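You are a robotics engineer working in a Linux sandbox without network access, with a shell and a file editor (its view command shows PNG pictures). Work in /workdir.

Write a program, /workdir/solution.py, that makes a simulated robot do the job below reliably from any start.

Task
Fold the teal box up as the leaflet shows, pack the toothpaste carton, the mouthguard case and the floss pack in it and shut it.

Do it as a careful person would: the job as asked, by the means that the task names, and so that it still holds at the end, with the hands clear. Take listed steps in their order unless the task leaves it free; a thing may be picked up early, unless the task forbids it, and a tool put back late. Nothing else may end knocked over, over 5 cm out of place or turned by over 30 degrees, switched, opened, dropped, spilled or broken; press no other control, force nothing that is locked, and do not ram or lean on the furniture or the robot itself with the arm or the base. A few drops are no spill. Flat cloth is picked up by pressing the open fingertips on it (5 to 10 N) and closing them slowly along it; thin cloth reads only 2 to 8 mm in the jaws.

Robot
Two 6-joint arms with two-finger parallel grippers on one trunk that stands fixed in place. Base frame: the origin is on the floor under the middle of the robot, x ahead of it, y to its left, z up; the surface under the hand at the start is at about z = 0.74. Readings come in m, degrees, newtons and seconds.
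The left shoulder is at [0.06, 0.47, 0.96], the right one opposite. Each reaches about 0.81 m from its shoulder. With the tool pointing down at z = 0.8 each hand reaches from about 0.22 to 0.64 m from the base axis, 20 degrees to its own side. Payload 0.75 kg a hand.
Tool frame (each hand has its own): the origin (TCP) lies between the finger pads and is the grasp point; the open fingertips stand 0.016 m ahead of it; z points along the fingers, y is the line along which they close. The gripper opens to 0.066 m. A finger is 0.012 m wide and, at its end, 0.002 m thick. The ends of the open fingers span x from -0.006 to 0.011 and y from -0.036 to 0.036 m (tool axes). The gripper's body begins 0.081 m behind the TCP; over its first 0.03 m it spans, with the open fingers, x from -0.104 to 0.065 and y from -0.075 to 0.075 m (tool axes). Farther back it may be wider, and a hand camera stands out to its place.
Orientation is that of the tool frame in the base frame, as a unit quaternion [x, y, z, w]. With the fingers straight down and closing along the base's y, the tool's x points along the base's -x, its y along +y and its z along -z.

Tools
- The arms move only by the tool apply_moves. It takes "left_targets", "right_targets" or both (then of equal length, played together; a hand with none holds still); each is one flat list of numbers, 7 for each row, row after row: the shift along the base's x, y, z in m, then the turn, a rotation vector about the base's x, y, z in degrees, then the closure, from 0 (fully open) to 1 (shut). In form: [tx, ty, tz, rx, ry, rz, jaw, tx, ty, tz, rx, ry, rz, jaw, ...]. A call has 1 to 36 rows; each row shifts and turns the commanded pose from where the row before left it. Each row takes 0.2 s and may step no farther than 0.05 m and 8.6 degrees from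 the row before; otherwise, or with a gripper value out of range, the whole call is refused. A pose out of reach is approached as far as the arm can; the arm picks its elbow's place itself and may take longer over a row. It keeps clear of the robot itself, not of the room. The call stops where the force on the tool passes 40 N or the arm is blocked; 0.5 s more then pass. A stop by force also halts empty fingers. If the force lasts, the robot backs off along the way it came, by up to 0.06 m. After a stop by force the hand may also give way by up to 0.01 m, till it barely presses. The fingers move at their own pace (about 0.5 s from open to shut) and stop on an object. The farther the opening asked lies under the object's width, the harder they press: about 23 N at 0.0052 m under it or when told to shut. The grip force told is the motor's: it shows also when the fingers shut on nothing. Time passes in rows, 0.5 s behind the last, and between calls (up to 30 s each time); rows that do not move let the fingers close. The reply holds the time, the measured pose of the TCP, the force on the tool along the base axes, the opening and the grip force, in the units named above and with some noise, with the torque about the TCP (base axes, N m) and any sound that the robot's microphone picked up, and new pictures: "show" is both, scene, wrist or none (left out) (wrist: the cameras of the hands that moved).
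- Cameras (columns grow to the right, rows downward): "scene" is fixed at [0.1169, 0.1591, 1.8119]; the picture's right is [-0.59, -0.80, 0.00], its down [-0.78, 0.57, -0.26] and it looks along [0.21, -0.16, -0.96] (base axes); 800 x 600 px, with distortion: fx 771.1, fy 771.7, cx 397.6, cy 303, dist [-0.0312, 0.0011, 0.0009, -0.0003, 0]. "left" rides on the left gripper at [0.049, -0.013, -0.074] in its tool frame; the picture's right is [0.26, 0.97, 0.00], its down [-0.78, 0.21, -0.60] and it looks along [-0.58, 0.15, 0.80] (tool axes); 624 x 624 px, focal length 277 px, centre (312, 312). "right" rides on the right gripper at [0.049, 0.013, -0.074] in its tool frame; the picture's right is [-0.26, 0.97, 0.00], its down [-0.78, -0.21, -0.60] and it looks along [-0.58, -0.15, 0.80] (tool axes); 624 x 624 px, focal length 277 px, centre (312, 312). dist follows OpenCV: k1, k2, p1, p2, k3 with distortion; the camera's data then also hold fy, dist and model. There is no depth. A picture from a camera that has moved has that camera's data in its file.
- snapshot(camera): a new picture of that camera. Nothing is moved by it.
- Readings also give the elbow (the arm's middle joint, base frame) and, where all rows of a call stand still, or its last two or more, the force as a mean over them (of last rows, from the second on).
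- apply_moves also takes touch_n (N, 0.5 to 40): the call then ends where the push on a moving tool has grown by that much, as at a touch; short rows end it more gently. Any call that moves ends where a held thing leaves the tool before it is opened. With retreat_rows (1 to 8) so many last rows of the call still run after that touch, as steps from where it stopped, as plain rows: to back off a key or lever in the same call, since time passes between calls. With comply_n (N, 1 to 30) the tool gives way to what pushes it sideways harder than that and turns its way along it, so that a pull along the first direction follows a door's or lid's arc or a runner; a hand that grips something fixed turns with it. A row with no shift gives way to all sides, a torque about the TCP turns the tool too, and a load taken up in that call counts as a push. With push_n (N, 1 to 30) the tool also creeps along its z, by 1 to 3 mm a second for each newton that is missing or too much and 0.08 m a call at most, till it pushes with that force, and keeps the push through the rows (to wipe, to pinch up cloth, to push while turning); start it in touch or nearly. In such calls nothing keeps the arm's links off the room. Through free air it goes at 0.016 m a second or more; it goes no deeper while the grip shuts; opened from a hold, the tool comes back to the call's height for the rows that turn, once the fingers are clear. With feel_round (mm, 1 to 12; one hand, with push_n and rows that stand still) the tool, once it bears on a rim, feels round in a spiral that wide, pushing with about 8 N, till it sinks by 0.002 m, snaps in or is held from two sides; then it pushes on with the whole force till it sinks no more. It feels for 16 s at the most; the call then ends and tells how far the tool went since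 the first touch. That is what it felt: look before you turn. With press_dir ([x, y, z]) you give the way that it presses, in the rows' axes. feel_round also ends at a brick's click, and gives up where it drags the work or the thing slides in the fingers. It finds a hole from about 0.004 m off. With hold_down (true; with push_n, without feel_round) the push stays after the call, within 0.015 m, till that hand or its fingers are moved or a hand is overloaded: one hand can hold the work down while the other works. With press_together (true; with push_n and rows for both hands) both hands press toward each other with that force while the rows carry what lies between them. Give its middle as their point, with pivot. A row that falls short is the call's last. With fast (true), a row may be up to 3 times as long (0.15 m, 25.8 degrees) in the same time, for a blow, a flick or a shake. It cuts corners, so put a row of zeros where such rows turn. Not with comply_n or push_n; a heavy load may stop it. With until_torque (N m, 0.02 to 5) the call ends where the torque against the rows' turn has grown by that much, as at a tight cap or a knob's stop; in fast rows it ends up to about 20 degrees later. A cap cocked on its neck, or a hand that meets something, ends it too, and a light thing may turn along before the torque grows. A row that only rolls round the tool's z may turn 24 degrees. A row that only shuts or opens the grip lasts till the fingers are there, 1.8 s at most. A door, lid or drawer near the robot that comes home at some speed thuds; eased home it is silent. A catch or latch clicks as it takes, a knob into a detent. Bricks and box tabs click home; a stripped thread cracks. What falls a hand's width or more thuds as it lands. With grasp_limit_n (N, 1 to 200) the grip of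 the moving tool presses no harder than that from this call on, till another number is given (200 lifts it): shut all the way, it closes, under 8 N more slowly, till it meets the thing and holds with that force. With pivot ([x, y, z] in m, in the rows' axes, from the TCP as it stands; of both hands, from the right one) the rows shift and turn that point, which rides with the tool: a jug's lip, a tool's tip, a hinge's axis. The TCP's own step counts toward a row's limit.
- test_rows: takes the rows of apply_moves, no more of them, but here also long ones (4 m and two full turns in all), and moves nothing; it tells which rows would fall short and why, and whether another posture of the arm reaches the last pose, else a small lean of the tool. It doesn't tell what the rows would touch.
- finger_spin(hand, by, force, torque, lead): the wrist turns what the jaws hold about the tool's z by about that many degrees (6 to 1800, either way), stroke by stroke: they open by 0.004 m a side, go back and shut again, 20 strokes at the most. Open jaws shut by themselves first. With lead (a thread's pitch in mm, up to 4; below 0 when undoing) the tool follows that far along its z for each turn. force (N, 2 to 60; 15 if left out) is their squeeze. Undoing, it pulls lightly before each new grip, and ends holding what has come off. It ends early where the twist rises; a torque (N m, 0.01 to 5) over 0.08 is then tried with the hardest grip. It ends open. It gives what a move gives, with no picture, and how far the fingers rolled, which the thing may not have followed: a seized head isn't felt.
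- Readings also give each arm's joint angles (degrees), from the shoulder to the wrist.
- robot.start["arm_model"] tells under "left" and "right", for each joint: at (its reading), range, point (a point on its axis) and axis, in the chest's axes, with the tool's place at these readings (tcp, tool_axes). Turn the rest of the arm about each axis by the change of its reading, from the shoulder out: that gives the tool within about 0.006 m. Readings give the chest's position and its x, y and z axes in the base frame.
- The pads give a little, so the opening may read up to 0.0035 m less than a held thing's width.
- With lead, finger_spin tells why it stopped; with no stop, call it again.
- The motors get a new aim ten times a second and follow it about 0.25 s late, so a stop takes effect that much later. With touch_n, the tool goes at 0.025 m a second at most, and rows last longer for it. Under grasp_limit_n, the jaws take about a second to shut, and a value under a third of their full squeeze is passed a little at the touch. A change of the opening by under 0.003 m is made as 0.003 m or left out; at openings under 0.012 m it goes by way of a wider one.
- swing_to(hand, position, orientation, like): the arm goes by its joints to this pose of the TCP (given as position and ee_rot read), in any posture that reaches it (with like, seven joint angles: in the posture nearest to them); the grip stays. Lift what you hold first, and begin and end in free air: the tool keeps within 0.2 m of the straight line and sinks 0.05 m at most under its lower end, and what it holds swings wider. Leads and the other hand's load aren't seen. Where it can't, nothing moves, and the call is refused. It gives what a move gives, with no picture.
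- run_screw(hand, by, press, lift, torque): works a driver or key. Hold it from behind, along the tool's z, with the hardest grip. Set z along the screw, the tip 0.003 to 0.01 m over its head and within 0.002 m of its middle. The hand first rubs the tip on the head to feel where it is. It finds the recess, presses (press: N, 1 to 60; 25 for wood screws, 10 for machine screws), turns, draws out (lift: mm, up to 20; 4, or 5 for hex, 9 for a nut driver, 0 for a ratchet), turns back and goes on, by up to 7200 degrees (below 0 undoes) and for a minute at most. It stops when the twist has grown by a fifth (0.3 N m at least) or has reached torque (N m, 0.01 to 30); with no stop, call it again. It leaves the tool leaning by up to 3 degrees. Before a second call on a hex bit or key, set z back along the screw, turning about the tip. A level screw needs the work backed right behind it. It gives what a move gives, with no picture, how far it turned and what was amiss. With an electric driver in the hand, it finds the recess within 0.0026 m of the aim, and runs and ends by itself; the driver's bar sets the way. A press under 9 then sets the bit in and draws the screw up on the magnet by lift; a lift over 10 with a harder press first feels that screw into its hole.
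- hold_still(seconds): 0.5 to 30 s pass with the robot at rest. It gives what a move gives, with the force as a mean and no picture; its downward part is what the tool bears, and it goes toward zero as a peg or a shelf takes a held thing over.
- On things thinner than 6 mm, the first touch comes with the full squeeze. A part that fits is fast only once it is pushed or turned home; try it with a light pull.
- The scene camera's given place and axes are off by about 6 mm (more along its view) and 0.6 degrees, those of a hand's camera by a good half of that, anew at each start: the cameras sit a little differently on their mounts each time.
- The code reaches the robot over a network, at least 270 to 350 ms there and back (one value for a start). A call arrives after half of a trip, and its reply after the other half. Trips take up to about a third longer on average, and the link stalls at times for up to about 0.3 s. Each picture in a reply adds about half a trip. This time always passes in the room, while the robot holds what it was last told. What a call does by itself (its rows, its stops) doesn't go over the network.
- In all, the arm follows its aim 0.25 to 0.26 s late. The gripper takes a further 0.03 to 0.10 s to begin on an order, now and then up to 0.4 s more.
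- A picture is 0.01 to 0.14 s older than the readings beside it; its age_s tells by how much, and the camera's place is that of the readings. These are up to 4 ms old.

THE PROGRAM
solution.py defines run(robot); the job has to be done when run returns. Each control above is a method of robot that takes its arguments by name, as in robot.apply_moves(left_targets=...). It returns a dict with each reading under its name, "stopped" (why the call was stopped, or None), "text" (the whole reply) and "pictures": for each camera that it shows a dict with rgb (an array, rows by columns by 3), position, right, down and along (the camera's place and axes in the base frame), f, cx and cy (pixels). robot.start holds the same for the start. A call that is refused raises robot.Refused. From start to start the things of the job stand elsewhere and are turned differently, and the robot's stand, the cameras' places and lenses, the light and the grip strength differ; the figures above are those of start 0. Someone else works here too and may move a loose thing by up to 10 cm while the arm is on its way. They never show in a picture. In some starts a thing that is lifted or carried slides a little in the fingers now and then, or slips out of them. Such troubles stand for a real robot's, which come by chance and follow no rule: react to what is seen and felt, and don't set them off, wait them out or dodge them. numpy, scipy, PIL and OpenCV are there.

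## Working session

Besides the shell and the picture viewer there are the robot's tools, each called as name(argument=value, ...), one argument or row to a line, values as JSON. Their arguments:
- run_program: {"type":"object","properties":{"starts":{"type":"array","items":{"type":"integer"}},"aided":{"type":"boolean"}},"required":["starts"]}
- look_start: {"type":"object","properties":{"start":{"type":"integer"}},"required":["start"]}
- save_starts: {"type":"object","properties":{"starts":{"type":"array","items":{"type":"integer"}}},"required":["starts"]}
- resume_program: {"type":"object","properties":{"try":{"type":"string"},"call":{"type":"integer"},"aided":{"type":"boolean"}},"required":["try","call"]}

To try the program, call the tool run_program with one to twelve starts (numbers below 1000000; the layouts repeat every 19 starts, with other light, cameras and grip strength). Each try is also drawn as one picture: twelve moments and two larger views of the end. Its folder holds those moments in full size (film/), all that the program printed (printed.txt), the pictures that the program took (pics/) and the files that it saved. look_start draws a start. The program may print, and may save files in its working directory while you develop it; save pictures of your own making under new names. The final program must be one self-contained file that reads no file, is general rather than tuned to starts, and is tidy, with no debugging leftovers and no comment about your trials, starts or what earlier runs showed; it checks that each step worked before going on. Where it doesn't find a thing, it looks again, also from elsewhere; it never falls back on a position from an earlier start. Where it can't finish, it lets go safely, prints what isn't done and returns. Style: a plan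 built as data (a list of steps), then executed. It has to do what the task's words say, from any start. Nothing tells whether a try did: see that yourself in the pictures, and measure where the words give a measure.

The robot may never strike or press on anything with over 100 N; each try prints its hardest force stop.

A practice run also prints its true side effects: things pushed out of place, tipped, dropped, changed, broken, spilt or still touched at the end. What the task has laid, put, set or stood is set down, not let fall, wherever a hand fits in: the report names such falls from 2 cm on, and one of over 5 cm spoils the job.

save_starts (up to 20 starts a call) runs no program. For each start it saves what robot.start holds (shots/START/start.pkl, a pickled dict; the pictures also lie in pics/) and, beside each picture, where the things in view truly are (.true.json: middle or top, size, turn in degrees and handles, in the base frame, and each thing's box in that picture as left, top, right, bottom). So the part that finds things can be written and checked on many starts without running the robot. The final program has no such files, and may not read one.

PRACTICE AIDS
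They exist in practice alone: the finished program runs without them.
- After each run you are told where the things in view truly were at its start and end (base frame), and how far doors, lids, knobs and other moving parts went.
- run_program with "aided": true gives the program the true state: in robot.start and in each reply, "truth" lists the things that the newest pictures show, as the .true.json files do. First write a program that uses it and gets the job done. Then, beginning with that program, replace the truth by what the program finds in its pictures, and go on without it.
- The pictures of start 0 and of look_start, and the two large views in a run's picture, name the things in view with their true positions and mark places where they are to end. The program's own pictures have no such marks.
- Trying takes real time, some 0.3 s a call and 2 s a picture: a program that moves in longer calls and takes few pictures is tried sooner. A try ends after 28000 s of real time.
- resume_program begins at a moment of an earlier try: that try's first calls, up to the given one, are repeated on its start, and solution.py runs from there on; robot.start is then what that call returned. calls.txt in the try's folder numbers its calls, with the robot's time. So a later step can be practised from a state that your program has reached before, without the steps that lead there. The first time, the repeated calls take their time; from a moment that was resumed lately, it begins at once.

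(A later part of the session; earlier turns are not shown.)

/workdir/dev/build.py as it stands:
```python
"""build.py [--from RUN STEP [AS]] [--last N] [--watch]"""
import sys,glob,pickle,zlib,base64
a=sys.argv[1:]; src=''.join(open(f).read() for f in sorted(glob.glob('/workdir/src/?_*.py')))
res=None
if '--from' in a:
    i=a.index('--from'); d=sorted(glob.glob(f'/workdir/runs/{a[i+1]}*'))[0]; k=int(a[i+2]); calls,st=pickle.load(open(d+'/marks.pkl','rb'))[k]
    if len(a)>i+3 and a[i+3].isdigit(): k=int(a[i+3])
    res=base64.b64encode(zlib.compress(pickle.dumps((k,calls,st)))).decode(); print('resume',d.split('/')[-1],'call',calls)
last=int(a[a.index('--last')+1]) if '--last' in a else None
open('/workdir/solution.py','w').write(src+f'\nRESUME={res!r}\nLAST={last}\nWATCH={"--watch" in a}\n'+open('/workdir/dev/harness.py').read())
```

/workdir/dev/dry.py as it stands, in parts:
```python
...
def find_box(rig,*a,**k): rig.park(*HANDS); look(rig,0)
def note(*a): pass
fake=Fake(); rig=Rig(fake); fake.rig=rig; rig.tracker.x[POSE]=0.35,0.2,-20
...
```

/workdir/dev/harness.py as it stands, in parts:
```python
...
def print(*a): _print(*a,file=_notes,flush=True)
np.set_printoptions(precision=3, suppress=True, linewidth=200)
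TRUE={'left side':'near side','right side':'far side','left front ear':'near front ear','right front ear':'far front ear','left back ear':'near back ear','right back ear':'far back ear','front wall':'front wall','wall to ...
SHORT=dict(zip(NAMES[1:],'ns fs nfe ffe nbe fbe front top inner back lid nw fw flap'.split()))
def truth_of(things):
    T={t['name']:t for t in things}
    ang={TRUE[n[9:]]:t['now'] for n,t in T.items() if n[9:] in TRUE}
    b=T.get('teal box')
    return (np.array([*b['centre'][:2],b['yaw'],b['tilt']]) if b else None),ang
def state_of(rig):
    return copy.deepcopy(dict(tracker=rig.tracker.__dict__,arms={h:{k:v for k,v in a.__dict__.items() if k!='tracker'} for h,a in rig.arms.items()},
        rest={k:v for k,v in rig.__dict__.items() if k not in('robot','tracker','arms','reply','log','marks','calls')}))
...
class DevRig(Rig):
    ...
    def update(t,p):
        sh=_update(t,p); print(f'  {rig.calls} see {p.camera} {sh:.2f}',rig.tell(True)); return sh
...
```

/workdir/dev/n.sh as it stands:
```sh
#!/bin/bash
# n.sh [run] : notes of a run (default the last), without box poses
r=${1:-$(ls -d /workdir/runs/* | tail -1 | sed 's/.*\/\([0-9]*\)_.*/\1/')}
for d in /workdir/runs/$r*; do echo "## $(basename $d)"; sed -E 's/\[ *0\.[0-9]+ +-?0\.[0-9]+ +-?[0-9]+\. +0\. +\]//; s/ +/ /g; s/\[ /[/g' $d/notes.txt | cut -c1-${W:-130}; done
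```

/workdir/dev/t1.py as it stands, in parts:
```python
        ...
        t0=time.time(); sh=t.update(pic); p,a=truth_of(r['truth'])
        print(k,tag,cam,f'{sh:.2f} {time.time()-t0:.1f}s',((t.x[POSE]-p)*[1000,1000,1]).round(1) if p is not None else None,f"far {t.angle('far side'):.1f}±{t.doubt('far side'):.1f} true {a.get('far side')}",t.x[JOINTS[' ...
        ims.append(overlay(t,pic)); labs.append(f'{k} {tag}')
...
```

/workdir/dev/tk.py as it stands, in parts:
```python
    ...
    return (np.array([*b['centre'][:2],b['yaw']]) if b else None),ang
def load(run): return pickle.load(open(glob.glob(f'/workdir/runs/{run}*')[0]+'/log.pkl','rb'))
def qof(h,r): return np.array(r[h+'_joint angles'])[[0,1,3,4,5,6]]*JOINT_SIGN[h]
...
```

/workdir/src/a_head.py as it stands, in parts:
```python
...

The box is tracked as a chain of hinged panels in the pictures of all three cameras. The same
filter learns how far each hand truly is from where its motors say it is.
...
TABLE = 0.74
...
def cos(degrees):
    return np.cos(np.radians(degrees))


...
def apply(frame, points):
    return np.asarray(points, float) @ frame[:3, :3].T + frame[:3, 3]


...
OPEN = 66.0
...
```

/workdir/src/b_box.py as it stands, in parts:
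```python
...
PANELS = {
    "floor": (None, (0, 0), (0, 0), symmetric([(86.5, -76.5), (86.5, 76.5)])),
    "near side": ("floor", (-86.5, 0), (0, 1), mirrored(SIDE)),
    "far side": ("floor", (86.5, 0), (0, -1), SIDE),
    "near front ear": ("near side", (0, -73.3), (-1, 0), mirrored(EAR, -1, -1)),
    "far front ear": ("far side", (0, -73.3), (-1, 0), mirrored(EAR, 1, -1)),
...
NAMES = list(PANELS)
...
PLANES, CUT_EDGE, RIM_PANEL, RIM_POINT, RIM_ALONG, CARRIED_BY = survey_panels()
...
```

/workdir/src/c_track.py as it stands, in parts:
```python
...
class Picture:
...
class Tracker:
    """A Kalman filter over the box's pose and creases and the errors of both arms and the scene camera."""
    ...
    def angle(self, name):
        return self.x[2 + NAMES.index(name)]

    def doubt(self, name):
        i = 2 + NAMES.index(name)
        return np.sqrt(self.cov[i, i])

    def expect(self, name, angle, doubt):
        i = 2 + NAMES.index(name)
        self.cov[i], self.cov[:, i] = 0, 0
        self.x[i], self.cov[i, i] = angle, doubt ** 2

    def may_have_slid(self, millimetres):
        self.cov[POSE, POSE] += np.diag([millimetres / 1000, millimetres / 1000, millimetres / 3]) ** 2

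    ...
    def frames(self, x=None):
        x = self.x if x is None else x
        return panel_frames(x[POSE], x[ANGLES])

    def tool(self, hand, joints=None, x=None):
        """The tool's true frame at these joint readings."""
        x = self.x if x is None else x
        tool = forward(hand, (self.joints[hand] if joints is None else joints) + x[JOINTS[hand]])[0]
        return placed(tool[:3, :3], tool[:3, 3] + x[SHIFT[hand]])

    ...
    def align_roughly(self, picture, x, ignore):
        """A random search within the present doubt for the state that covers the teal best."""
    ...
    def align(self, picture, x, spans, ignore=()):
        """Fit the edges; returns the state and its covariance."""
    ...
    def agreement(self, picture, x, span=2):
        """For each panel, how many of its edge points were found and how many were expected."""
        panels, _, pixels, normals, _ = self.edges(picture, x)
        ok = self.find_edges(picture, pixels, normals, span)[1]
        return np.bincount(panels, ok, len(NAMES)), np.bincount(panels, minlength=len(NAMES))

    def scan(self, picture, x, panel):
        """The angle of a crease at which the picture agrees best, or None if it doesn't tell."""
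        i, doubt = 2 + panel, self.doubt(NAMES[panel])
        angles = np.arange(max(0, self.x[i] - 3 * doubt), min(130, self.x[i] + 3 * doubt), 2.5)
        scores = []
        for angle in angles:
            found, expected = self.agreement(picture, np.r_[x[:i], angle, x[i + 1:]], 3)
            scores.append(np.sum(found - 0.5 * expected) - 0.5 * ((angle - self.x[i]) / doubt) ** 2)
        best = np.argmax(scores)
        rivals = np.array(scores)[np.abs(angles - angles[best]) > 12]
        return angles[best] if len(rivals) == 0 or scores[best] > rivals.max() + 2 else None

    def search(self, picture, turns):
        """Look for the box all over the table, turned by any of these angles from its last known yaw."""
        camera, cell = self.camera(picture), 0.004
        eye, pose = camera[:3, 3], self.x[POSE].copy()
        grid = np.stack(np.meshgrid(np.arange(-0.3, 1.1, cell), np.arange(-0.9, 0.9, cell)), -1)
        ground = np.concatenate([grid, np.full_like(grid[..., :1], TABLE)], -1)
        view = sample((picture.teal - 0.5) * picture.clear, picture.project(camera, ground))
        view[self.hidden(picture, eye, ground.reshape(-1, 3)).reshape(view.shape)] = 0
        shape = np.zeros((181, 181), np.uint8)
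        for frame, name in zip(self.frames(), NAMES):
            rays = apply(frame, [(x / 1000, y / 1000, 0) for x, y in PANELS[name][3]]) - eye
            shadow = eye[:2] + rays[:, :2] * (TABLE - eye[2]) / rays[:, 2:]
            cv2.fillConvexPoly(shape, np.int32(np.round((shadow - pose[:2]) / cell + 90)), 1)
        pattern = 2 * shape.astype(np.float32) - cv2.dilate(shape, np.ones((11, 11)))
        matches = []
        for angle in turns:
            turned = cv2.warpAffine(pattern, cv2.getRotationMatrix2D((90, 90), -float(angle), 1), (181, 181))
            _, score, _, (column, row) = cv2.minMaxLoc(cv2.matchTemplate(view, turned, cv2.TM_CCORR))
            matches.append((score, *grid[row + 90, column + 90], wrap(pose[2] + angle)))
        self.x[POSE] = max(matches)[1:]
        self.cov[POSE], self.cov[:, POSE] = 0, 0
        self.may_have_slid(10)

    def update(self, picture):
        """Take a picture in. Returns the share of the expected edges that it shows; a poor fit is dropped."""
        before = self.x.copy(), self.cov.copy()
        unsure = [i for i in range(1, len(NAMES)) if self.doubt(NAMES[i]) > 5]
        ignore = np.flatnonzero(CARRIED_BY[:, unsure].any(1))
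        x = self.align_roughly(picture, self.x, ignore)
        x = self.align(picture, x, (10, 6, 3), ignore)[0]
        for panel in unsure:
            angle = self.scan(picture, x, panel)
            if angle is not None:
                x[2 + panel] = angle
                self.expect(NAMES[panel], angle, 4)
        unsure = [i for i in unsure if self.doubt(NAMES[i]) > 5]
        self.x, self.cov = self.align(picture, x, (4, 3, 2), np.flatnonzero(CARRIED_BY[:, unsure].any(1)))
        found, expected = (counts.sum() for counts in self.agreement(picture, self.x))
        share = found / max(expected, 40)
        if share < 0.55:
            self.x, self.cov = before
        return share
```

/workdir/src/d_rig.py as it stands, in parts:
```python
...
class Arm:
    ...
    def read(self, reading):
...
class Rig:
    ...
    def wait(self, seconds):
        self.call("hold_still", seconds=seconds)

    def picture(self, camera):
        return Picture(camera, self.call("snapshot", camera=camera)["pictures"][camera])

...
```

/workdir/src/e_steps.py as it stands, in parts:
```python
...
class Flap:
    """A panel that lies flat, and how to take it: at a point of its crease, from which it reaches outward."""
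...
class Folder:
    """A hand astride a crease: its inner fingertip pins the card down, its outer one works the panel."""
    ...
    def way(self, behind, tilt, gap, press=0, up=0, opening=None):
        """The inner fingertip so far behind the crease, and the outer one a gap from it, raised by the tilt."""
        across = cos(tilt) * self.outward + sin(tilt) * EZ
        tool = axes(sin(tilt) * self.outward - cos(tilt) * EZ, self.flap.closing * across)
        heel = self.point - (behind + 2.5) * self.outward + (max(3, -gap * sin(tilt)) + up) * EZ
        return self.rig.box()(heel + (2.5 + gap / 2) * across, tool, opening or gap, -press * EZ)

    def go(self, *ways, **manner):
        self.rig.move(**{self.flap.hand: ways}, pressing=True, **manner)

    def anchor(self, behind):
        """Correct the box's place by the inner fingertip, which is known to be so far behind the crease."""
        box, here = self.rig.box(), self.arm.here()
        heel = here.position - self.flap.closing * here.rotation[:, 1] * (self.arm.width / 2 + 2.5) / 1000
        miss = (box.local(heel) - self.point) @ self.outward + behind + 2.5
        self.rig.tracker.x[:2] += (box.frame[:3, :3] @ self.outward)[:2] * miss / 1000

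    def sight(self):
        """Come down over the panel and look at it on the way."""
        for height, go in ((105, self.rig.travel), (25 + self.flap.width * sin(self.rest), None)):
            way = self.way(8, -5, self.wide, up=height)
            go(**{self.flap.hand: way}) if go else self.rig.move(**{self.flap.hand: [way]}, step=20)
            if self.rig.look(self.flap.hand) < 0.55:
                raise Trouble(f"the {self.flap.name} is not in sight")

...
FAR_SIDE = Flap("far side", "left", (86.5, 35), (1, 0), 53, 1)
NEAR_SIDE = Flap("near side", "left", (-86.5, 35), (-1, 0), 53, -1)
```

```bash
cd /workdir && cat > src/g_probe.py <<'E'

def probe(rig, flap, k):
    rig.k = getattr(rig, 'k', int(rig.tracker.x[0] * 1e6))
    pinch = (4, 6, 9)[k]
    self = Folder(rig, flap); self.sight()
    wide, length = self.wide, self.flap.width
    behind, low, level = wide - length, -np.degrees(5.5 / wide), -np.degrees(2.1 / wide)
    self.go(self.way(behind - 5, low, wide, up=5), step=12)
    self.go(self.way(behind - 5, low, wide), self.way(behind - 5, low, wide, 4), self.way(behind + 4, low, wide, 4), step=6)
    self.anchor(behind)
    self.go(self.way(behind, level, wide, 4), self.way(behind, level, wide, 20))
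    self.go(self.way(behind, level, wide, 20, opening=length - 7), options={"grasp_limit_n": pinch})
    rig.wait(1)
    gap = self.arm.width + 0.5
    behind = gap - length
    self.anchor(behind)
    line = f"{flap.name} pinch {pinch} w {self.arm.width:.1f} f {self.arm.squeeze}:"
    for tilt in (3, 7, 10, 13, 16, 20, 24, 28, 33, 38, 44):
        try: self.go(self.way(behind + min(tilt, 24) / 12, tilt, gap, 20 - tilt / 12, opening=length - 7), degrees=1.5)
        except Trouble as e: line += str(e)[:30]; break
        a = truth_of(rig.reply["truth"] or [])[1].get(flap.name, -1)
        line += f" {tilt}:{a:.0f}/{self.arm.width:.1f}/{self.arm.squeeze:.0f}"
        if self.arm.squeeze < 1: break
    print(line[:125]); print(line[125:])
    self.go(self.way(behind, tilt, gap, 6, opening=OPEN), self.way(behind, tilt, OPEN, 4), self.way(behind, tilt, OPEN, 4), self.way(5, tilt, OPEN, up=4), self.way(5, 0, OPEN, up=70), step=15)
    rig.tracker.expect(flap.name, truth_of(rig.reply["truth"] or [])[1].get(flap.name, 10), 3)
    rig.tracker.may_have_slid(12)
    find_box(rig)
FW = Flap("far wing", "left", (82.2, 217), (1, 0), 45.2, 1)
FLAP = Flap("flap", "left", (0, 273.1), (0, 1), 45.5, 1)
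PLAN = [(get_ready,), (slide_box, (0.335, 0.1, 0), (0, 160), (0, -155)), (probe, FAR_SIDE, 1), (probe, FW, 0), (probe, FLAP, 2)]
E
sed -i 's/^def note(\*a): pass/def note(*a): pass\ndef truth_of(a): return None,{}/; s/r={.stopped.:None,/r={"truth":None,"stopped":None,/' dev/dry.py; python3 dev/dry.py | tail -5; python3 dev/build.py
```

```text
 28:-1/38.2/10 33:-1/38.2/10 38:-1/38.2/10 44:-1/38.2/10
3 probe t=89 {'l jump': (-40.9, 18)}
flap pinch 9 w 38.5 f 10: 3:-1/38.5/10 7:-1/38.5/10 10:-1/38.5/10 13:-1/38.5/10 16:-1/38.5/10 20:-1/38.5/10 24:-1/38.5/10 28:
-1/38.5/10 33:-1/38.5/10 38:-1/38.5/10 44:-1/38.5/10
4 probe t=124 {}
```

```bash
cd /workdir && sed -i 's/(probe, FW, 0), (probe, FLAP, 2)\]/(probe, FLAP, 2), (probe, FW, 0)]/; s/for tilt in (3, 7, 10, 13, 16, 20, 24, 28, 33, 38, 44):/for tilt in (3, 7, 10, 13, 16, 20, 24, 28, 33, 38, 44)[:8 if flap is FW else 99]:/' src/g_probe.py && python3 dev/build.py
```

```text
(no output)
```

run_program(
  starts=[1,4],
  aided=true,
)

```text
start 1: the program ran to its end; ended at 80 s after 39 calls; force stops 1, the hardest at 52 N; side effects: wj kit lid is still touched; picture: runs/029_start1/film.png
truly, at the start (base frame, m): teal box middle [0.346, 0.132, 0.741], turned -2.0 degrees; toothpaste carton middle [0.464, -0.172, 0.753], turned -1.0 degrees; teal box inside top [0.346, 0.134, 0.743], turned -2.0 degrees; mouthguard case middle [0.338, -0.139, 0.752], turned -31.0 degrees; floss pack middle [0.526, -0.018, 0.75], turned 177.0 degrees; teal box back wall middle [0.35, 0.235, 0.741], turned to -0.0 degrees (shut 90.0, open 0.0); teal box inner wall middle [0.341, -0.031, 0.741], turned to -0.0 degrees (shut 90.0, open 0.0); teal box wall top middle [0.342, -0.001, 0.741], turned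 to -0.0 degrees (shut 90.0, open 0.0); teal box right back ear middle [0.463, 0.23, 0.741], turned to 0.0 degrees (shut 90.0, open 0.0); teal box right side middle [0.459, 0.128, 0.741], turned to -0.0 degrees (shut 90.0, open 0.0); teal box front wall middle [0.343, 0.029, 0.741], turned to -0.0 degrees (shut 90.0, open 0.0); teal box lid middle [0.353, 0.333, 0.741], turned to 0.0 degrees (shut 90.0, open 0.0); teal box left back ear middle [0.237, 0.238, 0.741], turned to 0.0 degrees (shut 90.0, open 0.0); teal box left side middle [0.233, 0.136, 0.741], turned to -0.0 degrees (shut 90.0, open 0.0); teal box right lid wing middle [0.456, 0.333, 0.741], turned to 0.0 degrees (shut 90.0, open 0.0); teal box left front ear middle [0.23, 0.033, 0.741], turned to -0.0 degrees (shut 90.0, open 0.0)
truly, at the end (base frame, m): teal box middle [0.337, 0.111, 0.742], turned 0.0 degrees; toothpaste carton middle [0.464, -0.172, 0.753], turned -1.0 degrees; teal box inside top [0.337, 0.113, 0.743], turned 0.0 degrees; mouthguard case middle [0.338, -0.139, 0.752], turned -31.0 degrees; floss pack middle [0.526, -0.018, 0.75], turned 177.0 degrees; teal box lid flap middle [0.337, 0.406, 0.742], turned to 0.3 degrees (shut 90.0, open 0.0); teal box lid middle [0.337, 0.312, 0.741], turned to 0.0 degrees (shut 90.0, open 0.0); teal box right lid wing middle [0.439, 0.315, 0.742], turned to 0.1 degrees (shut 90.0, open 0.0); teal box left lid wing middle [0.235, 0.316, 0.742], turned to 0.1 degrees (shut 90.0, open 0.0); teal box back wall middle [0.337, 0.214, 0.742], turned to -0.0 degrees (shut 90.0, open 0.0); teal box right back ear middle [0.45, 0.213, 0.742], turned to 0.0 degrees (shut 90.0, open 0.0); teal box left back ear middle [0.224, 0.214, 0.742], turned to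 0.0 degrees (shut 90.0, open 0.0); teal box right side middle [0.45, 0.111, 0.742], turned to 0.4 degrees (shut 90.0, open 0.0); teal box left side middle [0.223, 0.112, 0.742], turned to 0.0 degrees (shut 90.0, open 0.0); new sieve middle [0.25, -0.65, 0.766], turned -90.0 degrees; teal box front wall middle [0.336, 0.008, 0.742], turned to 0.0 degrees (shut 90.0, open 0.0)
truly, parts that move: teal box back wall turns from 90 (shut) to 0 (open) degrees: -0 at the start, -0 to -0 on the way, -0 at the end; teal box inner wall turns from 90 (shut) to 0 (open) degrees: -0 at the start, -0 to 0.1 on the way, 0 at the end; teal box wall top turns from 90 (shut) to 0 (open) degrees: -0 at the start, -0 to -0 on the way, -0 at the end; teal box right back ear turns from 90 (shut) to 0 (open) degrees: 0 at the start, 0 to 0 on the way, 0 at the end; teal box right side turns from 90 (shut) to 0 (open) degrees: -0 at the start, -0 to 14.4 on the way, 0.4 at the end; teal box front wall turns from 90 (shut) to 0 (open) degrees: -0 at the start, -0 to 0.1 on the way, 0 at the end; teal box lid turns from 90 (shut) to 0 (open) degrees: 0 at the start, 0 to 0 on the way, 0 at the end; teal box left back ear turns from 90 (shut) to 0 (open) degrees: 0 at the start, 0 to 0 on the way, 0 at the end

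start 4: the program ran to its end; ended at 151 s after 69 calls; force stops 0; side effects: none; picture: runs/029_start4/film.png
truly, at the start (base frame, m): teal box middle [0.382, 0.154, 0.741], turned 28.0 degrees; toothpaste carton middle [0.553, -0.021, 0.753], turned 20.0 degrees; teal box inside top [0.381, 0.156, 0.743], turned 28.0 degrees; mouthguard case middle [0.348, -0.224, 0.752], turned -106.0 degrees; floss pack middle [0.441, -0.207, 0.75], turned -100.0 degrees; teal box left side middle [0.281, 0.102, 0.741], turned to -0.0 degrees (shut 90.0, open 0.0); teal box left front ear middle [0.329, 0.011, 0.741], turned to -0.0 degrees (shut 90.0, open 0.0); teal box front wall middle [0.43, 0.062, 0.741], turned to -0.0 degrees (shut 90.0, open 0.0); teal box wall top middle [0.443, 0.036, 0.741], turned to -0.0 degrees (shut 90.0, open 0.0); teal box inner wall middle [0.457, 0.01, 0.741], turned to -0.0 degrees (shut 90.0, open 0.0); teal box left back ear middle [0.234, 0.193, 0.741], turned to 0.0 degrees (shut 90.0, open 0.0); teal box back wall middle [0.334, 0.246, 0.741], turned to -0.0 degrees (shut 90.0, open 0.0); teal box right side middle [0.482, 0.206, 0.741], turned to -0.0 degrees (shut 90.0, open 0.0); teal box right front ear middle [0.529, 0.115, 0.741], turned to -0.0 degrees (shut 90.0, open 0.0); teal box right back ear middle [0.435, 0.297, 0.741], turned to 0.0 degrees (shut 90.0, open 0.0); teal box left lid wing middle [0.197, 0.288, 0.741], turned to 0.0 degrees (shut 90.0, open 0.0)
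truly, at the end (base frame, m): teal box middle [0.345, 0.1, 0.742], turned 3.0 degrees; toothpaste carton middle [0.555, -0.026, 0.753], turned 27.0 degrees; teal box inside top [0.344, 0.102, 0.743], turned 3.0 degrees; mouthguard case middle [0.348, -0.224, 0.752], turned -106.0 degrees; floss pack middle [0.441, -0.207, 0.75], turned -100.0 degrees; new sieve middle [0.3, -0.65, 0.766], turned -90.0 degrees; teal box lid flap middle [0.329, 0.394, 0.743], turned to 5.0 degrees (shut 90.0, open 0.0); teal box left lid wing middle [0.232, 0.299, 0.742], turned to 0.1 degrees (shut 90.0, open 0.0); teal box lid middle [0.334, 0.301, 0.741], turned to 0.0 degrees (shut 90.0, open 0.0); teal box right lid wing middle [0.436, 0.309, 0.742], turned to 0.1 degrees (shut 90.0, open 0.0)
truly, parts that move: teal box left side turns from 90 (shut) to 0 (open) degrees: -0 at the start, -0 to -0 on the way, 0 at the end; teal box left front ear turns from 90 (shut) to 0 (open) degrees: -0 at the start, -0 to -0 on the way, 0 at the end; teal box front wall turns from 90 (shut) to 0 (open) degrees: -0 at the start, -0 to 0.1 on the way, 0 at the end; teal box wall top turns from 90 (shut) to 0 (open) degrees: -0 at the start, -0 to -0 on the way, -0 at the end; teal box inner wall turns from 90 (shut) to 0 (open) degrees: -0 at the start, -0 to -0 on the way, 0 at the end; teal box left back ear turns from 90 (shut) to 0 (open) degrees: 0 at the start, 0 to 0 on the way, 0 at the end; teal box back wall turns from 90 (shut) to 0 (open) degrees: -0 at the start, -0 to -0 on the way, -0 at the end; teal box right side turns from 90 (shut) to 0 (open) degrees: -0 at the start, -0 to 14.4 on the way, 0.1 at the end
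```

```bash
cd /workdir && dev/n.sh | grep -v ' see \|^=='
```

```text
## 029_start1
far side pinch 6 w 65.3 f 7.4: 3:6/65.1/6 7:10/64.9/5 10:14/64.7/5 13:0/49.1/0

flap pinch 9 w 55.2 f 8.5: 3:7/55.0/8 7:11/54.8/7 10:15/54.6/6 13:0/39.4/0

39 STOP stopped in row 2 (left hand): the force on the tool passed its limit at 52 N (the readings are from after the stop); the c
Traceback (most recent call last):
 File "solution.py", line 962, in move
 ok=super().move(*a,**k)
 File "solution.py", line 667, in move
 raise Trouble(stopped)
<run_path>.Trouble: stopped in row 2 (left hand): the force on the tool passed its limit at 52 N (the readings are from after the 
## 029_start4
far side pinch 6 w 65.0 f 6.0: 3:6/64.8/5 7:11/64.5/5 10:14/64.4/4 13:0/46.3/0

flap pinch 9 w 57.0 f 7.6: 3:6/56.8/7 7:12/56.6/8 10:16/56.1/8 13:20/55.9/7 16:5/46.5/0

far wing pinch 4 w 56.6 f 5.4: 3:6/56.3/5 7:11/56.1/4 10:0/45.4/0
```

```bash
cd /workdir && cat > src/g_probe.py <<'E'

def probe(rig, flap, pinches):
  for pinch in pinches:
    self = Folder(rig, flap); self.sight()
    wide, length = self.wide, self.flap.width * cos(self.rest)
    behind, low, level = wide - length, -np.degrees(5.5 / wide), -np.degrees(2.1 / wide)
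    self.go(self.way(behind - 5, low, wide, up=5), step=12)
    self.go(self.way(behind - 5, low, wide), self.way(behind - 5, low, wide, 4), self.way(behind + 4, low, wide, 4), step=6)
    self.anchor(behind)
    self.go(self.way(behind + 2, level, wide, 4), self.way(behind + 2, level, wide, 20))
    self.go(self.way(behind + 2, level, wide, 20, opening=length - 7), options={"grasp_limit_n": pinch})
    gap = self.arm.width + 1.5
    behind = gap - length
    self.anchor(behind)
    def pos():
        p = truth_of(rig.reply["truth"] or [])[0]
        return (p[:2] @ self.outward[:2]) * 1000 if p is not None else 0
    p0 = pos()
    line = f"{flap.name} rest {self.rest:.0f} pinch {pinch} w {self.arm.width:.1f}:"
    for tilt in (-1, 3, 7, 10, 13, 16, 19, 22, 25, 28, 33, 38, 44):
        try: self.go(self.way(behind + 7 + max(tilt, 0) / 5, tilt, gap, 20 - tilt / 12, opening=length - 7), degrees=1.5, step=3)
        except Trouble as e: line += str(e)[:30]; break
        a = truth_of(rig.reply["truth"] or [])[1].get(flap.name, -1)
        line += f" {tilt}:{a:.0f}/{self.arm.width:.0f}/{self.arm.squeeze:.0f}/{p0 - pos():.0f}"
        if self.arm.squeeze < 1: break
    print(line[:125]); print(line[125:])
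    self.go(self.way(behind + 7 + tilt / 5, tilt, gap, 6, opening=OPEN), self.way(behind + 7, tilt, OPEN, 4), self.way(behind, tilt, OPEN, 8), self.way(behind - 20, tilt, OPEN, 8), self.way(behind - 20, tilt, OPEN, up=4), self.way(behind - 20, 0, OPEN, up=70), step=15)
    a = truth_of(rig.reply["truth"] or [])[1].get(flap.name, 10)
    rig.tracker.expect(flap.name, a, 3)
    rig.tracker.may_have_slid(15)
    find_box(rig)
    if a > 20: break
FLAP = Flap("flap", "left", (0, 273.1), (0, 1), 45.5, 1)
PLAN = [(get_ready,), (slide_box, (0.335, 0.1, 0), (0, 160), (0, -155)), (probe, FAR_SIDE, (14, 14, 14)), (probe, FLAP, (19, 10, 10)), (slide_box, (0.395, 0.12, 7), (0, 160), (0, -155)), (probe, NEAR_SIDE, (19, 19, 19))]
E
python3 dev/build.py
```

```text
(no output)
```

run_program(
  starts=[1,4],
  aided=true,
)

```text
start 1: the program ran to its end; ended at 263 s after 130 calls; force stops 1, the hardest at 46 N; side effects: none; picture: runs/030_start1/film.png
truly, at the start (base frame, m): teal box middle [0.346, 0.132, 0.741], turned -2.0 degrees; toothpaste carton middle [0.464, -0.172, 0.753], turned -1.0 degrees; teal box inside top [0.346, 0.134, 0.743], turned -2.0 degrees; mouthguard case middle [0.338, -0.139, 0.752], turned -31.0 degrees; floss pack middle [0.526, -0.018, 0.75], turned 177.0 degrees; teal box back wall middle [0.35, 0.235, 0.741], turned to -0.0 degrees (shut 90.0, open 0.0); teal box inner wall middle [0.341, -0.031, 0.741], turned to -0.0 degrees (shut 90.0, open 0.0); teal box wall top middle [0.342, -0.001, 0.741], turned to -0.0 degrees (shut 90.0, open 0.0); teal box right back ear middle [0.463, 0.23, 0.741], turned to 0.0 degrees (shut 90.0, open 0.0); teal box right side middle [0.459, 0.128, 0.741], turned to -0.0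 degrees (shut 90.0, open 0.0); teal box front wall middle [0.343, 0.029, 0.741], turned to -0.0 degrees (shut 90.0, open 0.0); teal box lid middle [0.353, 0.333, 0.741], turned to 0.0 degrees (shut 90.0, open 0.0); teal box left back ear middle [0.237, 0.238, 0.741], turned to 0.0 degrees (shut 90.0, open 0.0); teal box left side middle [0.233, 0.136, 0.741], turned to -0.0 degrees (shut 90.0, open 0.0); teal box right lid wing middle [0.456, 0.333, 0.741], turned to 0.0 degrees (shut 90.0, open 0.0); teal box left front ear middle [0.23, 0.033, 0.741], turned to -0.0 degrees (shut 90.0, open 0.0)
truly, at the end (base frame, m): teal box middle [0.394, 0.12, 0.742], turned 6.0 degrees; toothpaste carton middle [0.464, -0.172, 0.753], turned -1.0 degrees; teal box inside top [0.394, 0.121, 0.743], turned 6.0 degrees; mouthguard case middle [0.339, -0.143, 0.752], turned -31.0 degrees; floss pack middle [0.547, -0.024, 0.75], turned 154.0 degrees; teal box left side middle [0.282, 0.108, 0.743], turned to 3.3 degrees (shut 90.0, open 0.0); teal box left back ear middle [0.271, 0.21, 0.743], turned to 0.1 degrees (shut 90.0, open 0.0); teal box back wall middle [0.384, 0.222, 0.742], turned to 0.0 degrees (shut 90.0, open 0.0); teal box left front ear middle [0.292, 0.006, 0.743], turned to 0.2 degrees (shut 90.0, open 0.0); teal box front wall middle [0.404, 0.017, 0.742], turned to 0.1 degrees (shut 90.0, open 0.0); teal box left lid wing middle [0.272, 0.313, 0.742], turned to 0.1 degrees (shut 90.0, open 0.0); teal box wall top middle [0.407, -0.013, 0.742], turned to -0.1 degrees (shut 90.0, open 0.0); teal box lid middle [0.374, 0.32, 0.742], turned to -0.1 degrees (shut 90.0, open 0.0); teal box right side middle [0.505, 0.131, 0.752], turned to 22.9 degrees (shut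 90.0, open 0.0); teal box inner wall middle [0.41, -0.042, 0.742], turned to 0.1 degrees (shut 90.0, open 0.0); teal box right back ear middle [0.494, 0.233, 0.752], turned to -0.0 degrees (shut 90.0, open 0.0)
truly, parts that move: teal box back wall turns from 90 (shut) to 0 (open) degrees: -0 at the start, -0 to 0.1 on the way, 0 at the end; teal box inner wall turns from 90 (shut) to 0 (open) degrees: -0 at the start, -0 to 0.1 on the way, 0.1 at the end; teal box wall top turns from 90 (shut) to 0 (open) degrees: -0 at the start, -0.1 to -0 on the way, -0.1 at the end; teal box right back ear turns from 90 (shut) to 0 (open) degrees: 0 at the start, 0 to 0 on the way, -0 at the end; teal box right side turns from 90 (shut) to 0 (open) degrees: -0 at the start, -0 to 51.6 on the way, 22.9 at the end; teal box front wall turns from 90 (shut) to 0 (open) degrees: -0 at the start, -0 to 0.2 on the way, 0.1 at the end; teal box lid turns from 90 (shut) to 0 (open) degrees: 0 at the start, -0.2 to 0 on the way, -0.1 at the end; teal box left back ear turns from 90 (shut) to 0 (open) degrees: 0 at the start, 0 to 0.1 on the way, 0.1 at the end

start 4: the program ran to its end; ended at 188 s after 91 calls; force stops 1, the hardest at 49 N; side effects: none; picture: runs/030_start4/film.png
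truly, at the start (base frame, m): teal box middle [0.382, 0.154, 0.741], turned 28.0 degrees; toothpaste carton middle [0.553, -0.021, 0.753], turned 20.0 degrees; teal box inside top [0.381, 0.156, 0.743], turned 28.0 degrees; mouthguard case middle [0.348, -0.224, 0.752], turned -106.0 degrees; floss pack middle [0.441, -0.207, 0.75], turned -100.0 degrees; teal box left side middle [0.281, 0.102, 0.741], turned to -0.0 degrees (shut 90.0, open 0.0); teal box left front ear middle [0.329, 0.011, 0.741], turned to -0.0 degrees (shut 90.0, open 0.0); teal box front wall middle [0.43, 0.062, 0.741], turned to -0.0 degrees (shut 90.0, open 0.0); teal box wall top middle [0.443, 0.036, 0.741], turned to -0.0 degrees (shut 90.0, open 0.0); teal box inner wall middle [0.457, 0.01, 0.741], turned to -0.0 degrees (shut 90.0, open 0.0); teal box left back ear middle [0.234, 0.193, 0.741], turned to 0.0 degrees (shut 90.0, open 0.0); teal box back wall middle [0.334, 0.246, 0.741], turned to -0.0 degrees (shut 90.0, open 0.0); teal box right side middle [0.482, 0.206, 0.741], turned to -0.0 degrees (shut 90.0, open 0.0); teal box right front ear middle [0.529, 0.115, 0.741], turned to -0.0 degrees (shut 90.0, open 0.0); teal box right back ear middle [0.435, 0.297, 0.741], turned to 0.0 degrees (shut 90.0, open 0.0); teal box left lid wing middle [0.197, 0.288, 0.741], turned to 0.0 degrees (shut 90.0, open 0.0)
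truly, at the end (base frame, m): teal box middle [0.353, 0.094, 0.742], turned 5.0 degrees; toothpaste carton middle [0.555, -0.026, 0.753], turned 26.0 degrees; teal box inside top [0.353, 0.096, 0.743], turned 5.0 degrees; mouthguard case middle [0.348, -0.224, 0.752], turned -106.0 degrees; floss pack middle [0.441, -0.207, 0.75], turned -100.0 degrees; teal box lid flap middle [0.328, 0.388, 0.744], turned to 6.7 degrees (shut 90.0, open 0.0); teal box lid middle [0.336, 0.295, 0.741], turned to 0.0 degrees (shut 90.0, open 0.0); teal box right lid wing middle [0.437, 0.307, 0.742], turned to 0.1 degrees (shut 90.0, open 0.0); teal box left lid wing middle [0.234, 0.289, 0.742], turned to 0.1 degrees (shut 90.0, open 0.0); teal box back wall middle [0.344, 0.197, 0.742], turned to -0.0 degrees (shut 90.0, open 0.0); teal box right back ear middle [0.457, 0.206, 0.744], turned to -0.0 degrees (shut 90.0, open 0.0); teal box left back ear middle [0.232, 0.186, 0.742], turned to 0.0 degrees (shut 90.0, open 0.0); teal box right side middle [0.466, 0.104, 0.744], turned to 5.4 degrees (shut 90.0, open 0.0); teal box left side middle [0.241, 0.084, 0.742], turned to 0.0 degrees (shut 90.0, open 0.0); new sieve middle [0.3, -0.65, 0.766], turned -90.0 degrees; leaflet middle [0.655, 0.253, 0.873], turned -92.0 degrees
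truly, parts that move: teal box left side turns from 90 (shut) to 0 (open) degrees: -0 at the start, -0 to -0 on the way, 0 at the end; teal box left front ear turns from 90 (shut) to 0 (open) degrees: -0 at the start, -0 to -0 on the way, 0 at the end; teal box front wall turns from 90 (shut) to 0 (open) degrees: -0 at the start, -0 to 0.1 on the way, 0 at the end; teal box wall top turns from 90 (shut) to 0 (open) degrees: -0 at the start, -0 to -0 on the way, -0 at the end; teal box inner wall turns from 90 (shut) to 0 (open) degrees: -0 at the start, -0 to 0.1 on the way, 0 at the end; teal box left back ear turns from 90 (shut) to 0 (open) degrees: 0 at the start, 0 to 0.1 on the way, 0 at the end; teal box back wall turns from 90 (shut) to 0 (open) degrees: -0 at the start, -0.1 to -0 on the way, -0 at the end; teal box right side turns from 90 (shut) to 0 (open) degrees: -0 at the start, -0 to 23.6 on the way, 5.4 at the end
```

```bash
cd /workdir && dev/n.sh | grep -v ' see \|^==\|^$'
```

```text
## 030_start1
far side rest -0 pinch 14 w 65.3: -1:2/65/13/2 3:7/64/13/3 7:12/64/11/4 10:15/64/12/4 13:19/63/13/5 16:22/63/12/5 19:6/48/0/6
far side rest 5 pinch 14 w 63.1: -1:7/63/12/0 3:12/63/12/0 7:17/62/12/1 10:21/62/12/2 13:24/61/13/3 16:27/61/11/3 19:16/49/0/
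13
far side rest 7 pinch 14 w 64.0: -1:9/64/12/0 3:14/64/13/0 7:20/63/11/0 10:23/63/12/1 13:27/62/13/1 16:30/62/11/1 19:29/53/6/
10 22:30/50/10/12 25:33/50/10/13 28:36/50/10/13 33:40/50/10/15 38:46/50/13/17 44:52/49/11/18
flap rest -0 pinch 19 w 55.0: -1:2/55/19/0 3:7/55/19/0 7:12/55/18/0 10:16/54/17/0 13:3/37/0/1
flap rest 2 pinch 10 w 57.0: -1:4/57/10/0 3:9/56/9/0 7:15/56/9/0 10:19/56/9/1 13:23/56/10/1 16:27/55/8/1 19:31/54/8/1 22:34/5
4/8/1 25:37/51/8/2 28:39/47/5/5 33:38/42/10/13 38:42/42/9/16 44:48/41/6/18
near side rest -0 pinch 19 w 60.5: -1:2/60/19/0 3:6/60/19/0 7:11/60/19/0 10:14/60/17/1 13:18/60/20/1 16:3/45/0/2
130 STOP stopped in row 2 (left hand): the force on the tool passed its limit at 46 N (the readings are from after the stop); the 
Traceback (most recent call last):
 File "solution.py", line 965, in move
 ok=super().move(*a,**k)
 File "solution.py", line 667, in move
 raise Trouble(stopped)
<run_path>.Trouble: stopped in row 2 (left hand): the force on the tool passed its limit at 46 N (the readings are from after the 
## 030_start4
far side rest -0 pinch 14 w 65.5: -1:2/65/13/1 3:7/64/13/2 7:12/64/12/3 10:15/64/13/3 13:19/64/12/4 16:4/45/0/6
far side rest 4 pinch 14 w 64.5: -1:6/64/13/1 3:10/64/12/1 7:16/64/13/2 10:19/64/12/2 13:22/61/13/4 16:24/58/8/7 19:6/46/0/14
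far side rest 6 pinch 14 w 65.4: -1:8/65/13/1 3:13/65/13/2 7:18/64/13/3 10:22/64/12/3 13:15/50/11/16 16:18/50/10/16 19:21/50/
11/16 22:6/44/0/16
flap rest -0 pinch 19 w 57.1: -1:2/57/16/0 3:7/57/16/0 7:13/57/15/0 10:16/56/15/0 13:20/56/15/1 16:24/55/14/1 19:7/39/0/2
91 STOP stopped in row 2 (left hand): the force on the tool passed its limit at 49 N (the readings are from after the stop); the c
Traceback (most recent call last):
 File "solution.py", line 965, in move
 ok=super().move(*a,**k)
 File "solution.py", line 667, in move
 raise Trouble(stopped)
<run_path>.Trouble: stopped in row 2 (left hand): the force on the tool passed its limit at 49 N (the readings are from after the 
```

```bash
cd /workdir && cat dev/tk.py && cat > dev/t5.py <<'E'
"""scan test with a flat prior on logged wrist pictures"""
import sys,glob,pickle,time,copy
for f in sorted(glob.glob('/workdir/src/[a-c]_*.py')): exec(open(f).read())
H=open('/workdir/dev/harness.py').read(); exec(H[H.index('TRUE='):H.index('def state_of')])
np.set_printoptions(precision=1,suppress=True)
for d in sys.argv[1:]:
  for dd in sorted(glob.glob(f'/workdir/runs/{d}*')):
    L=pickle.load(open(dd+'/log.pkl','rb')); out=[]
    for n,r,st in L[1:]:
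        if r['args'][0]!='snapshot' or r['args'][1]['camera']=='scene': continue
        cam=r['args'][1]['camera']; t=Tracker(); t.__dict__.update(copy.deepcopy(st['tracker']))
        p,a=truth_of(r['truth']); tip=t.tool(cam)[:3,3]
        F=t.frames(); name=min(('far side','near side','far wing','near wing','flap'),key=lambda k: np.linalg.norm(apply(F[0],[*np.mean(PANELS[k][3],0)/1000,0])[:2]-tip[:2]))
        if name not in a: continue
        for k in a:
            if abs(a[k]-t.angle(k))>5: t.expect(k,a[k],2)
        t.expect(name,60,30); t.may_have_slid(10); t.x[:2]+=np.random.default_rng(n).normal(0,0.006,2)
        t0=time.time(); sh=t.update(Picture(cam,r['pictures'][cam]))
        out.append(f'{SHORT[name]}@{(tip[2]-TABLE)*1000:.0f}:{a[name]:.0f}>{t.angle(name):.0f}'+('?' if t.doubt(name)>5 else '')+('' if sh>0.85 else f'({sh:.2f})'))
    print(dd[-10:],' '.join(out),f'{time.time()-t0:.1f}s')
E
python3 dev/t5.py 028 030
```

```text
import sys,glob,pickle,time,copy
for f in ('a_head','b_box','c_track'): exec(open(f'/workdir/src/{f}.py').read())
np.set_printoptions(precision=4, suppress=True, linewidth=200)
TRUE={'left side':'near side','right side':'far side','left front ear':'near front ear','right front ear':'far front ear','left back ear':'near back ear','right back ear':'far back ear','front wall':'front wall','wall top':'wall top','inner wall':'inner wall','back wall':'back wall','lid':'lid','left lid wing':'near wing','right lid wing':'far wing','lid flap':'flap'}
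def truth_of(things):
    T={t['name']:t for t in things}
    ang={TRUE[n[9:]]:t['now'] for n,t in T.items() if n[9:] in TRUE}
    b=T.get('teal box')
    return (np.array([*b['centre'][:2],b['yaw']]) if b else None),ang
def load(run): return pickle.load(open(glob.glob(f'/workdir/runs/{run}*')[0]+'/log.pkl','rb'))
def qof(h,r): return np.array(r[h+'_joint angles'])[[0,1,3,4,5,6]]*JOINT_SIGN[h]
def overlay(t,pic,s=1,x=None):
    x=t.x if x is None else x
    im=cv2.resize(pic.rgb[...,::-1].copy(),None,fx=s,fy=s,interpolation=cv2.INTER_CUBIC)
    panels,_,px,n,_=t.edges(pic,x); f,ok=t.find_edges(pic,px,n,2)
    for p,o in zip(px,ok): cv2.circle(im,tuple(np.int32(((p+0.5)*s-0.5)*16)),16 if s<2 else 24,(0,255,255) if o else (0,0,255),-1,cv2.LINE_AA,4)
    return im
028_start0 fs@122:0>6 fs@45:0>-0 fs@127:1>17 fs@46:1>17(0.75) fs@124:12>14 fs@53:12>18 ns@124:0>2 ns@45:0>1 0.3s
028_start1 fs@119:-0>10 fs@47:-0>-0 fs@123:10>14 fs@54:10>12 0.3s
028_start4 fs@124:0>10 fs@46:0>-0 fs@120:9>9 fs@57:9>10 ns@121:0>12 ns@46:0>60?(0.53) ns@122:0>30(0.70) ns@46:0>25(0.70) ns@128:0>27(0.76) ns@41:0>29(0.72) ns@124:0>35(0.69) ns@48:0>29(0.72) ns@123:1>32(0.71) ns@45:1>28(0.73) ns@123:0>32(0.69) ns@50:0>28(0.73) ns@123:1>28(0.75) ns@49:1>19(0.75) 0.3s
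030_start1 fs@120:0>19 fs@48:0>0 fs@124:6>8 fs@53:6>16 fs@119:8>9 fs@57:8>18 flap@121:0>8 flap@45:0>-0 flap@124:3>10 flap@45:3>2 ns@121:0>2 ns@44:0>1 0.3s
030_start4 fs@122:0>10 fs@46:0>-1 fs@120:4>6 fs@52:4>16(0.85) fs@117:6>8 fs@54:6>14 flap@121:0>11 flap@44:0>60?(0.32) 0.2s
```

```bash
cd /workdir && python3 - <<'E'
s=open('src/c_track.py').read()
a=s.index('    def scan(self'); b=s.index('    def search(self')
s=s[:a]+'''    def scan(self, picture, name, angles):
        """How well the picture agrees with each of these angles of a crease."""
        x, scores = self.x.copy(), []
        for x[2 + NAMES.index(name)] in angles:
            found, expected = self.agreement(picture, x)
            scores.append(np.sum(found - 0.5 * expected))
        return np.array(scores)

'''+s[b:]
a=s.index('    def update(self')
s=s[:a]+'''    def update(self, picture):
        """Take a picture in. Returns the share of the expected edges that it shows; a poor fit is dropped.

        Panels whose angle is in much doubt are left out."""
        unsure = [i for i in range(1, len(NAMES)) if self.doubt(NAMES[i]) > 8]
        ignore = CARRIED_BY[:, unsure].any(1)
        x = self.align_roughly(picture, self.x, np.flatnonzero(ignore))
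        x, cov = self.align(picture, x, (10, 6, 4, 3, 2), np.flatnonzero(ignore))
        found, expected = (counts[~ignore].sum() for counts in self.agreement(picture, x))
        share = found / max(expected, 40)
        if share >= 0.6:
            self.x, self.cov = x, cov
        return share
'''
open('src/c_track.py','w').write(s)
E
cat > dev/t5.py <<'E'
"""scan test with a flat prior on logged pictures"""
import sys,glob,pickle,time,copy
for f in sorted(glob.glob('/workdir/src/[a-c]_*.py')): exec(open(f).read())
H=open('/workdir/dev/harness.py').read(); exec(H[H.index('TRUE='):H.index('def state_of')])
np.set_printoptions(precision=1,suppress=True)
for d in sys.argv[1:]:
  for dd in sorted(glob.glob(f'/workdir/runs/{d}*')):
    L=pickle.load(open(dd+'/log.pkl','rb')); out=[]
    for n,r,st in L[2:]:
        if r['args'][0]!='snapshot' or r['args'][1]['camera']!='scene' or n<10: continue
        cam='scene'; p,a=truth_of(r['truth']); pic=Picture(cam,r['pictures'][cam])
        for name in a:
            if a[name]<3: continue
            t=Tracker(); t.__dict__.update(copy.deepcopy(st['tracker']))
            for k in a: t.expect(k,a[k],1)
            t.expect(name,70,30); t.may_have_slid(5)
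            t0=time.time(); sh=t.update(pic); A=np.arange(0,121,2.); sc=t.scan(pic,name,A); b=sc.argmax()
            near=A[sc>sc[b]-4]
            out.append(f'{SHORT[name]}:{a[name]:.0f}>{A[b]:.0f}[{near.min():.0f},{near.max():.0f}]'+('' if sh>0.85 else f'({sh:.2f})'))
    print(dd[-10:],' '.join(out),f'{time.time()-t0:.1f}s')
E
python3 dev/t5.py 028_start0 028_start4 030
```

```text
Traceback (most recent call last):
  File "/workdir/dev/t5.py", line 20, in <module>
    print(dd[-10:],' '.join(out),f'{time.time()-t0:.1f}s')
                                                ^^
NameError: name 't0' is not defined
```

```bash
cd /workdir && python3 - <<'E'
s=open('dev/t5.py').read()
s=s.replace("out=[]\n","out=[]; a={}; t0=0\n").replace("        if r['args'][0]!='snapshot'","        a.update(truth_of(r.get('truth') or [])[1])\n        if r['args'][0]!='snapshot'").replace("p,a=truth_of(r['truth']); ","")
open('dev/t5.py','w').write(s)
E
python3 dev/t5.py 028_start0 028_start4 030; python3 - <<'E'
import pickle
L=pickle.load(open('/workdir/runs/028_start0/log.pkl','rb'))
for n in (80,81,83,86): print(n,L[n][1]['args'][0],[t['name'].replace('teal box','') for t in L[n][1]['truth']])
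E
```

```text
028_start0 fs:72>74[68,78] fs:72>70[70,78] fs:71>72[68,78] ns:70>72[70,74] fs:71>72[70,78] ns:70>72[68,74] fs:71>72[68,78] ns:70>72[68,74] 0.9s
028_start4 fs:12>26[26,30] fs:12>30[30,32] fs:12>30[30,32] 0.9s
030_start1 fs:6>28[26,54] fs:8>30[26,54] fs:23>30[28,50] fs:23>30[28,50] flap:21>16[14,42] fs:23>30[28,50] flap:21>14[12,40] fs:23>30[28,52] 0.9s
030_start4 fs:4>28[28,36] fs:6>28[28,34] fs:5>28[28,40] 0.9s
80 apply_moves ['', 'toothpaste carton', ' inside', 'mouthguard case', 'floss pack', ' right side', ' right back ear', ' right front ear', ' back wall', ' right lid wing', ' front wall', ' wall top', ' lid', 'leaflet', ' inner wall', ' left side']
81 apply_moves ['', 'toothpaste carton', ' inside', 'mouthguard case', 'floss pack', ' right side', ' right back ear', ' right front ear', ' back wall', ' right lid wing', 'leaflet', ' front wall', ' wall top', ' lid', ' inner wall', ' left side']
83 snapshot ['', 'toothpaste carton', ' inside', 'mouthguard case', 'floss pack', ' lid flap', 'new sieve', ' left lid wing', ' lid', ' right lid wing', ' left back ear', ' back wall']
86 apply_moves ['', 'toothpaste carton', ' inside', 'mouthguard case', 'floss pack', ' inner wall', ' wall top', ' lid', ' front wall', ' back wall', ' right front ear', ' right lid wing', ' right back ear', ' left lid wing', ' left front ear', ' lid flap']
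```

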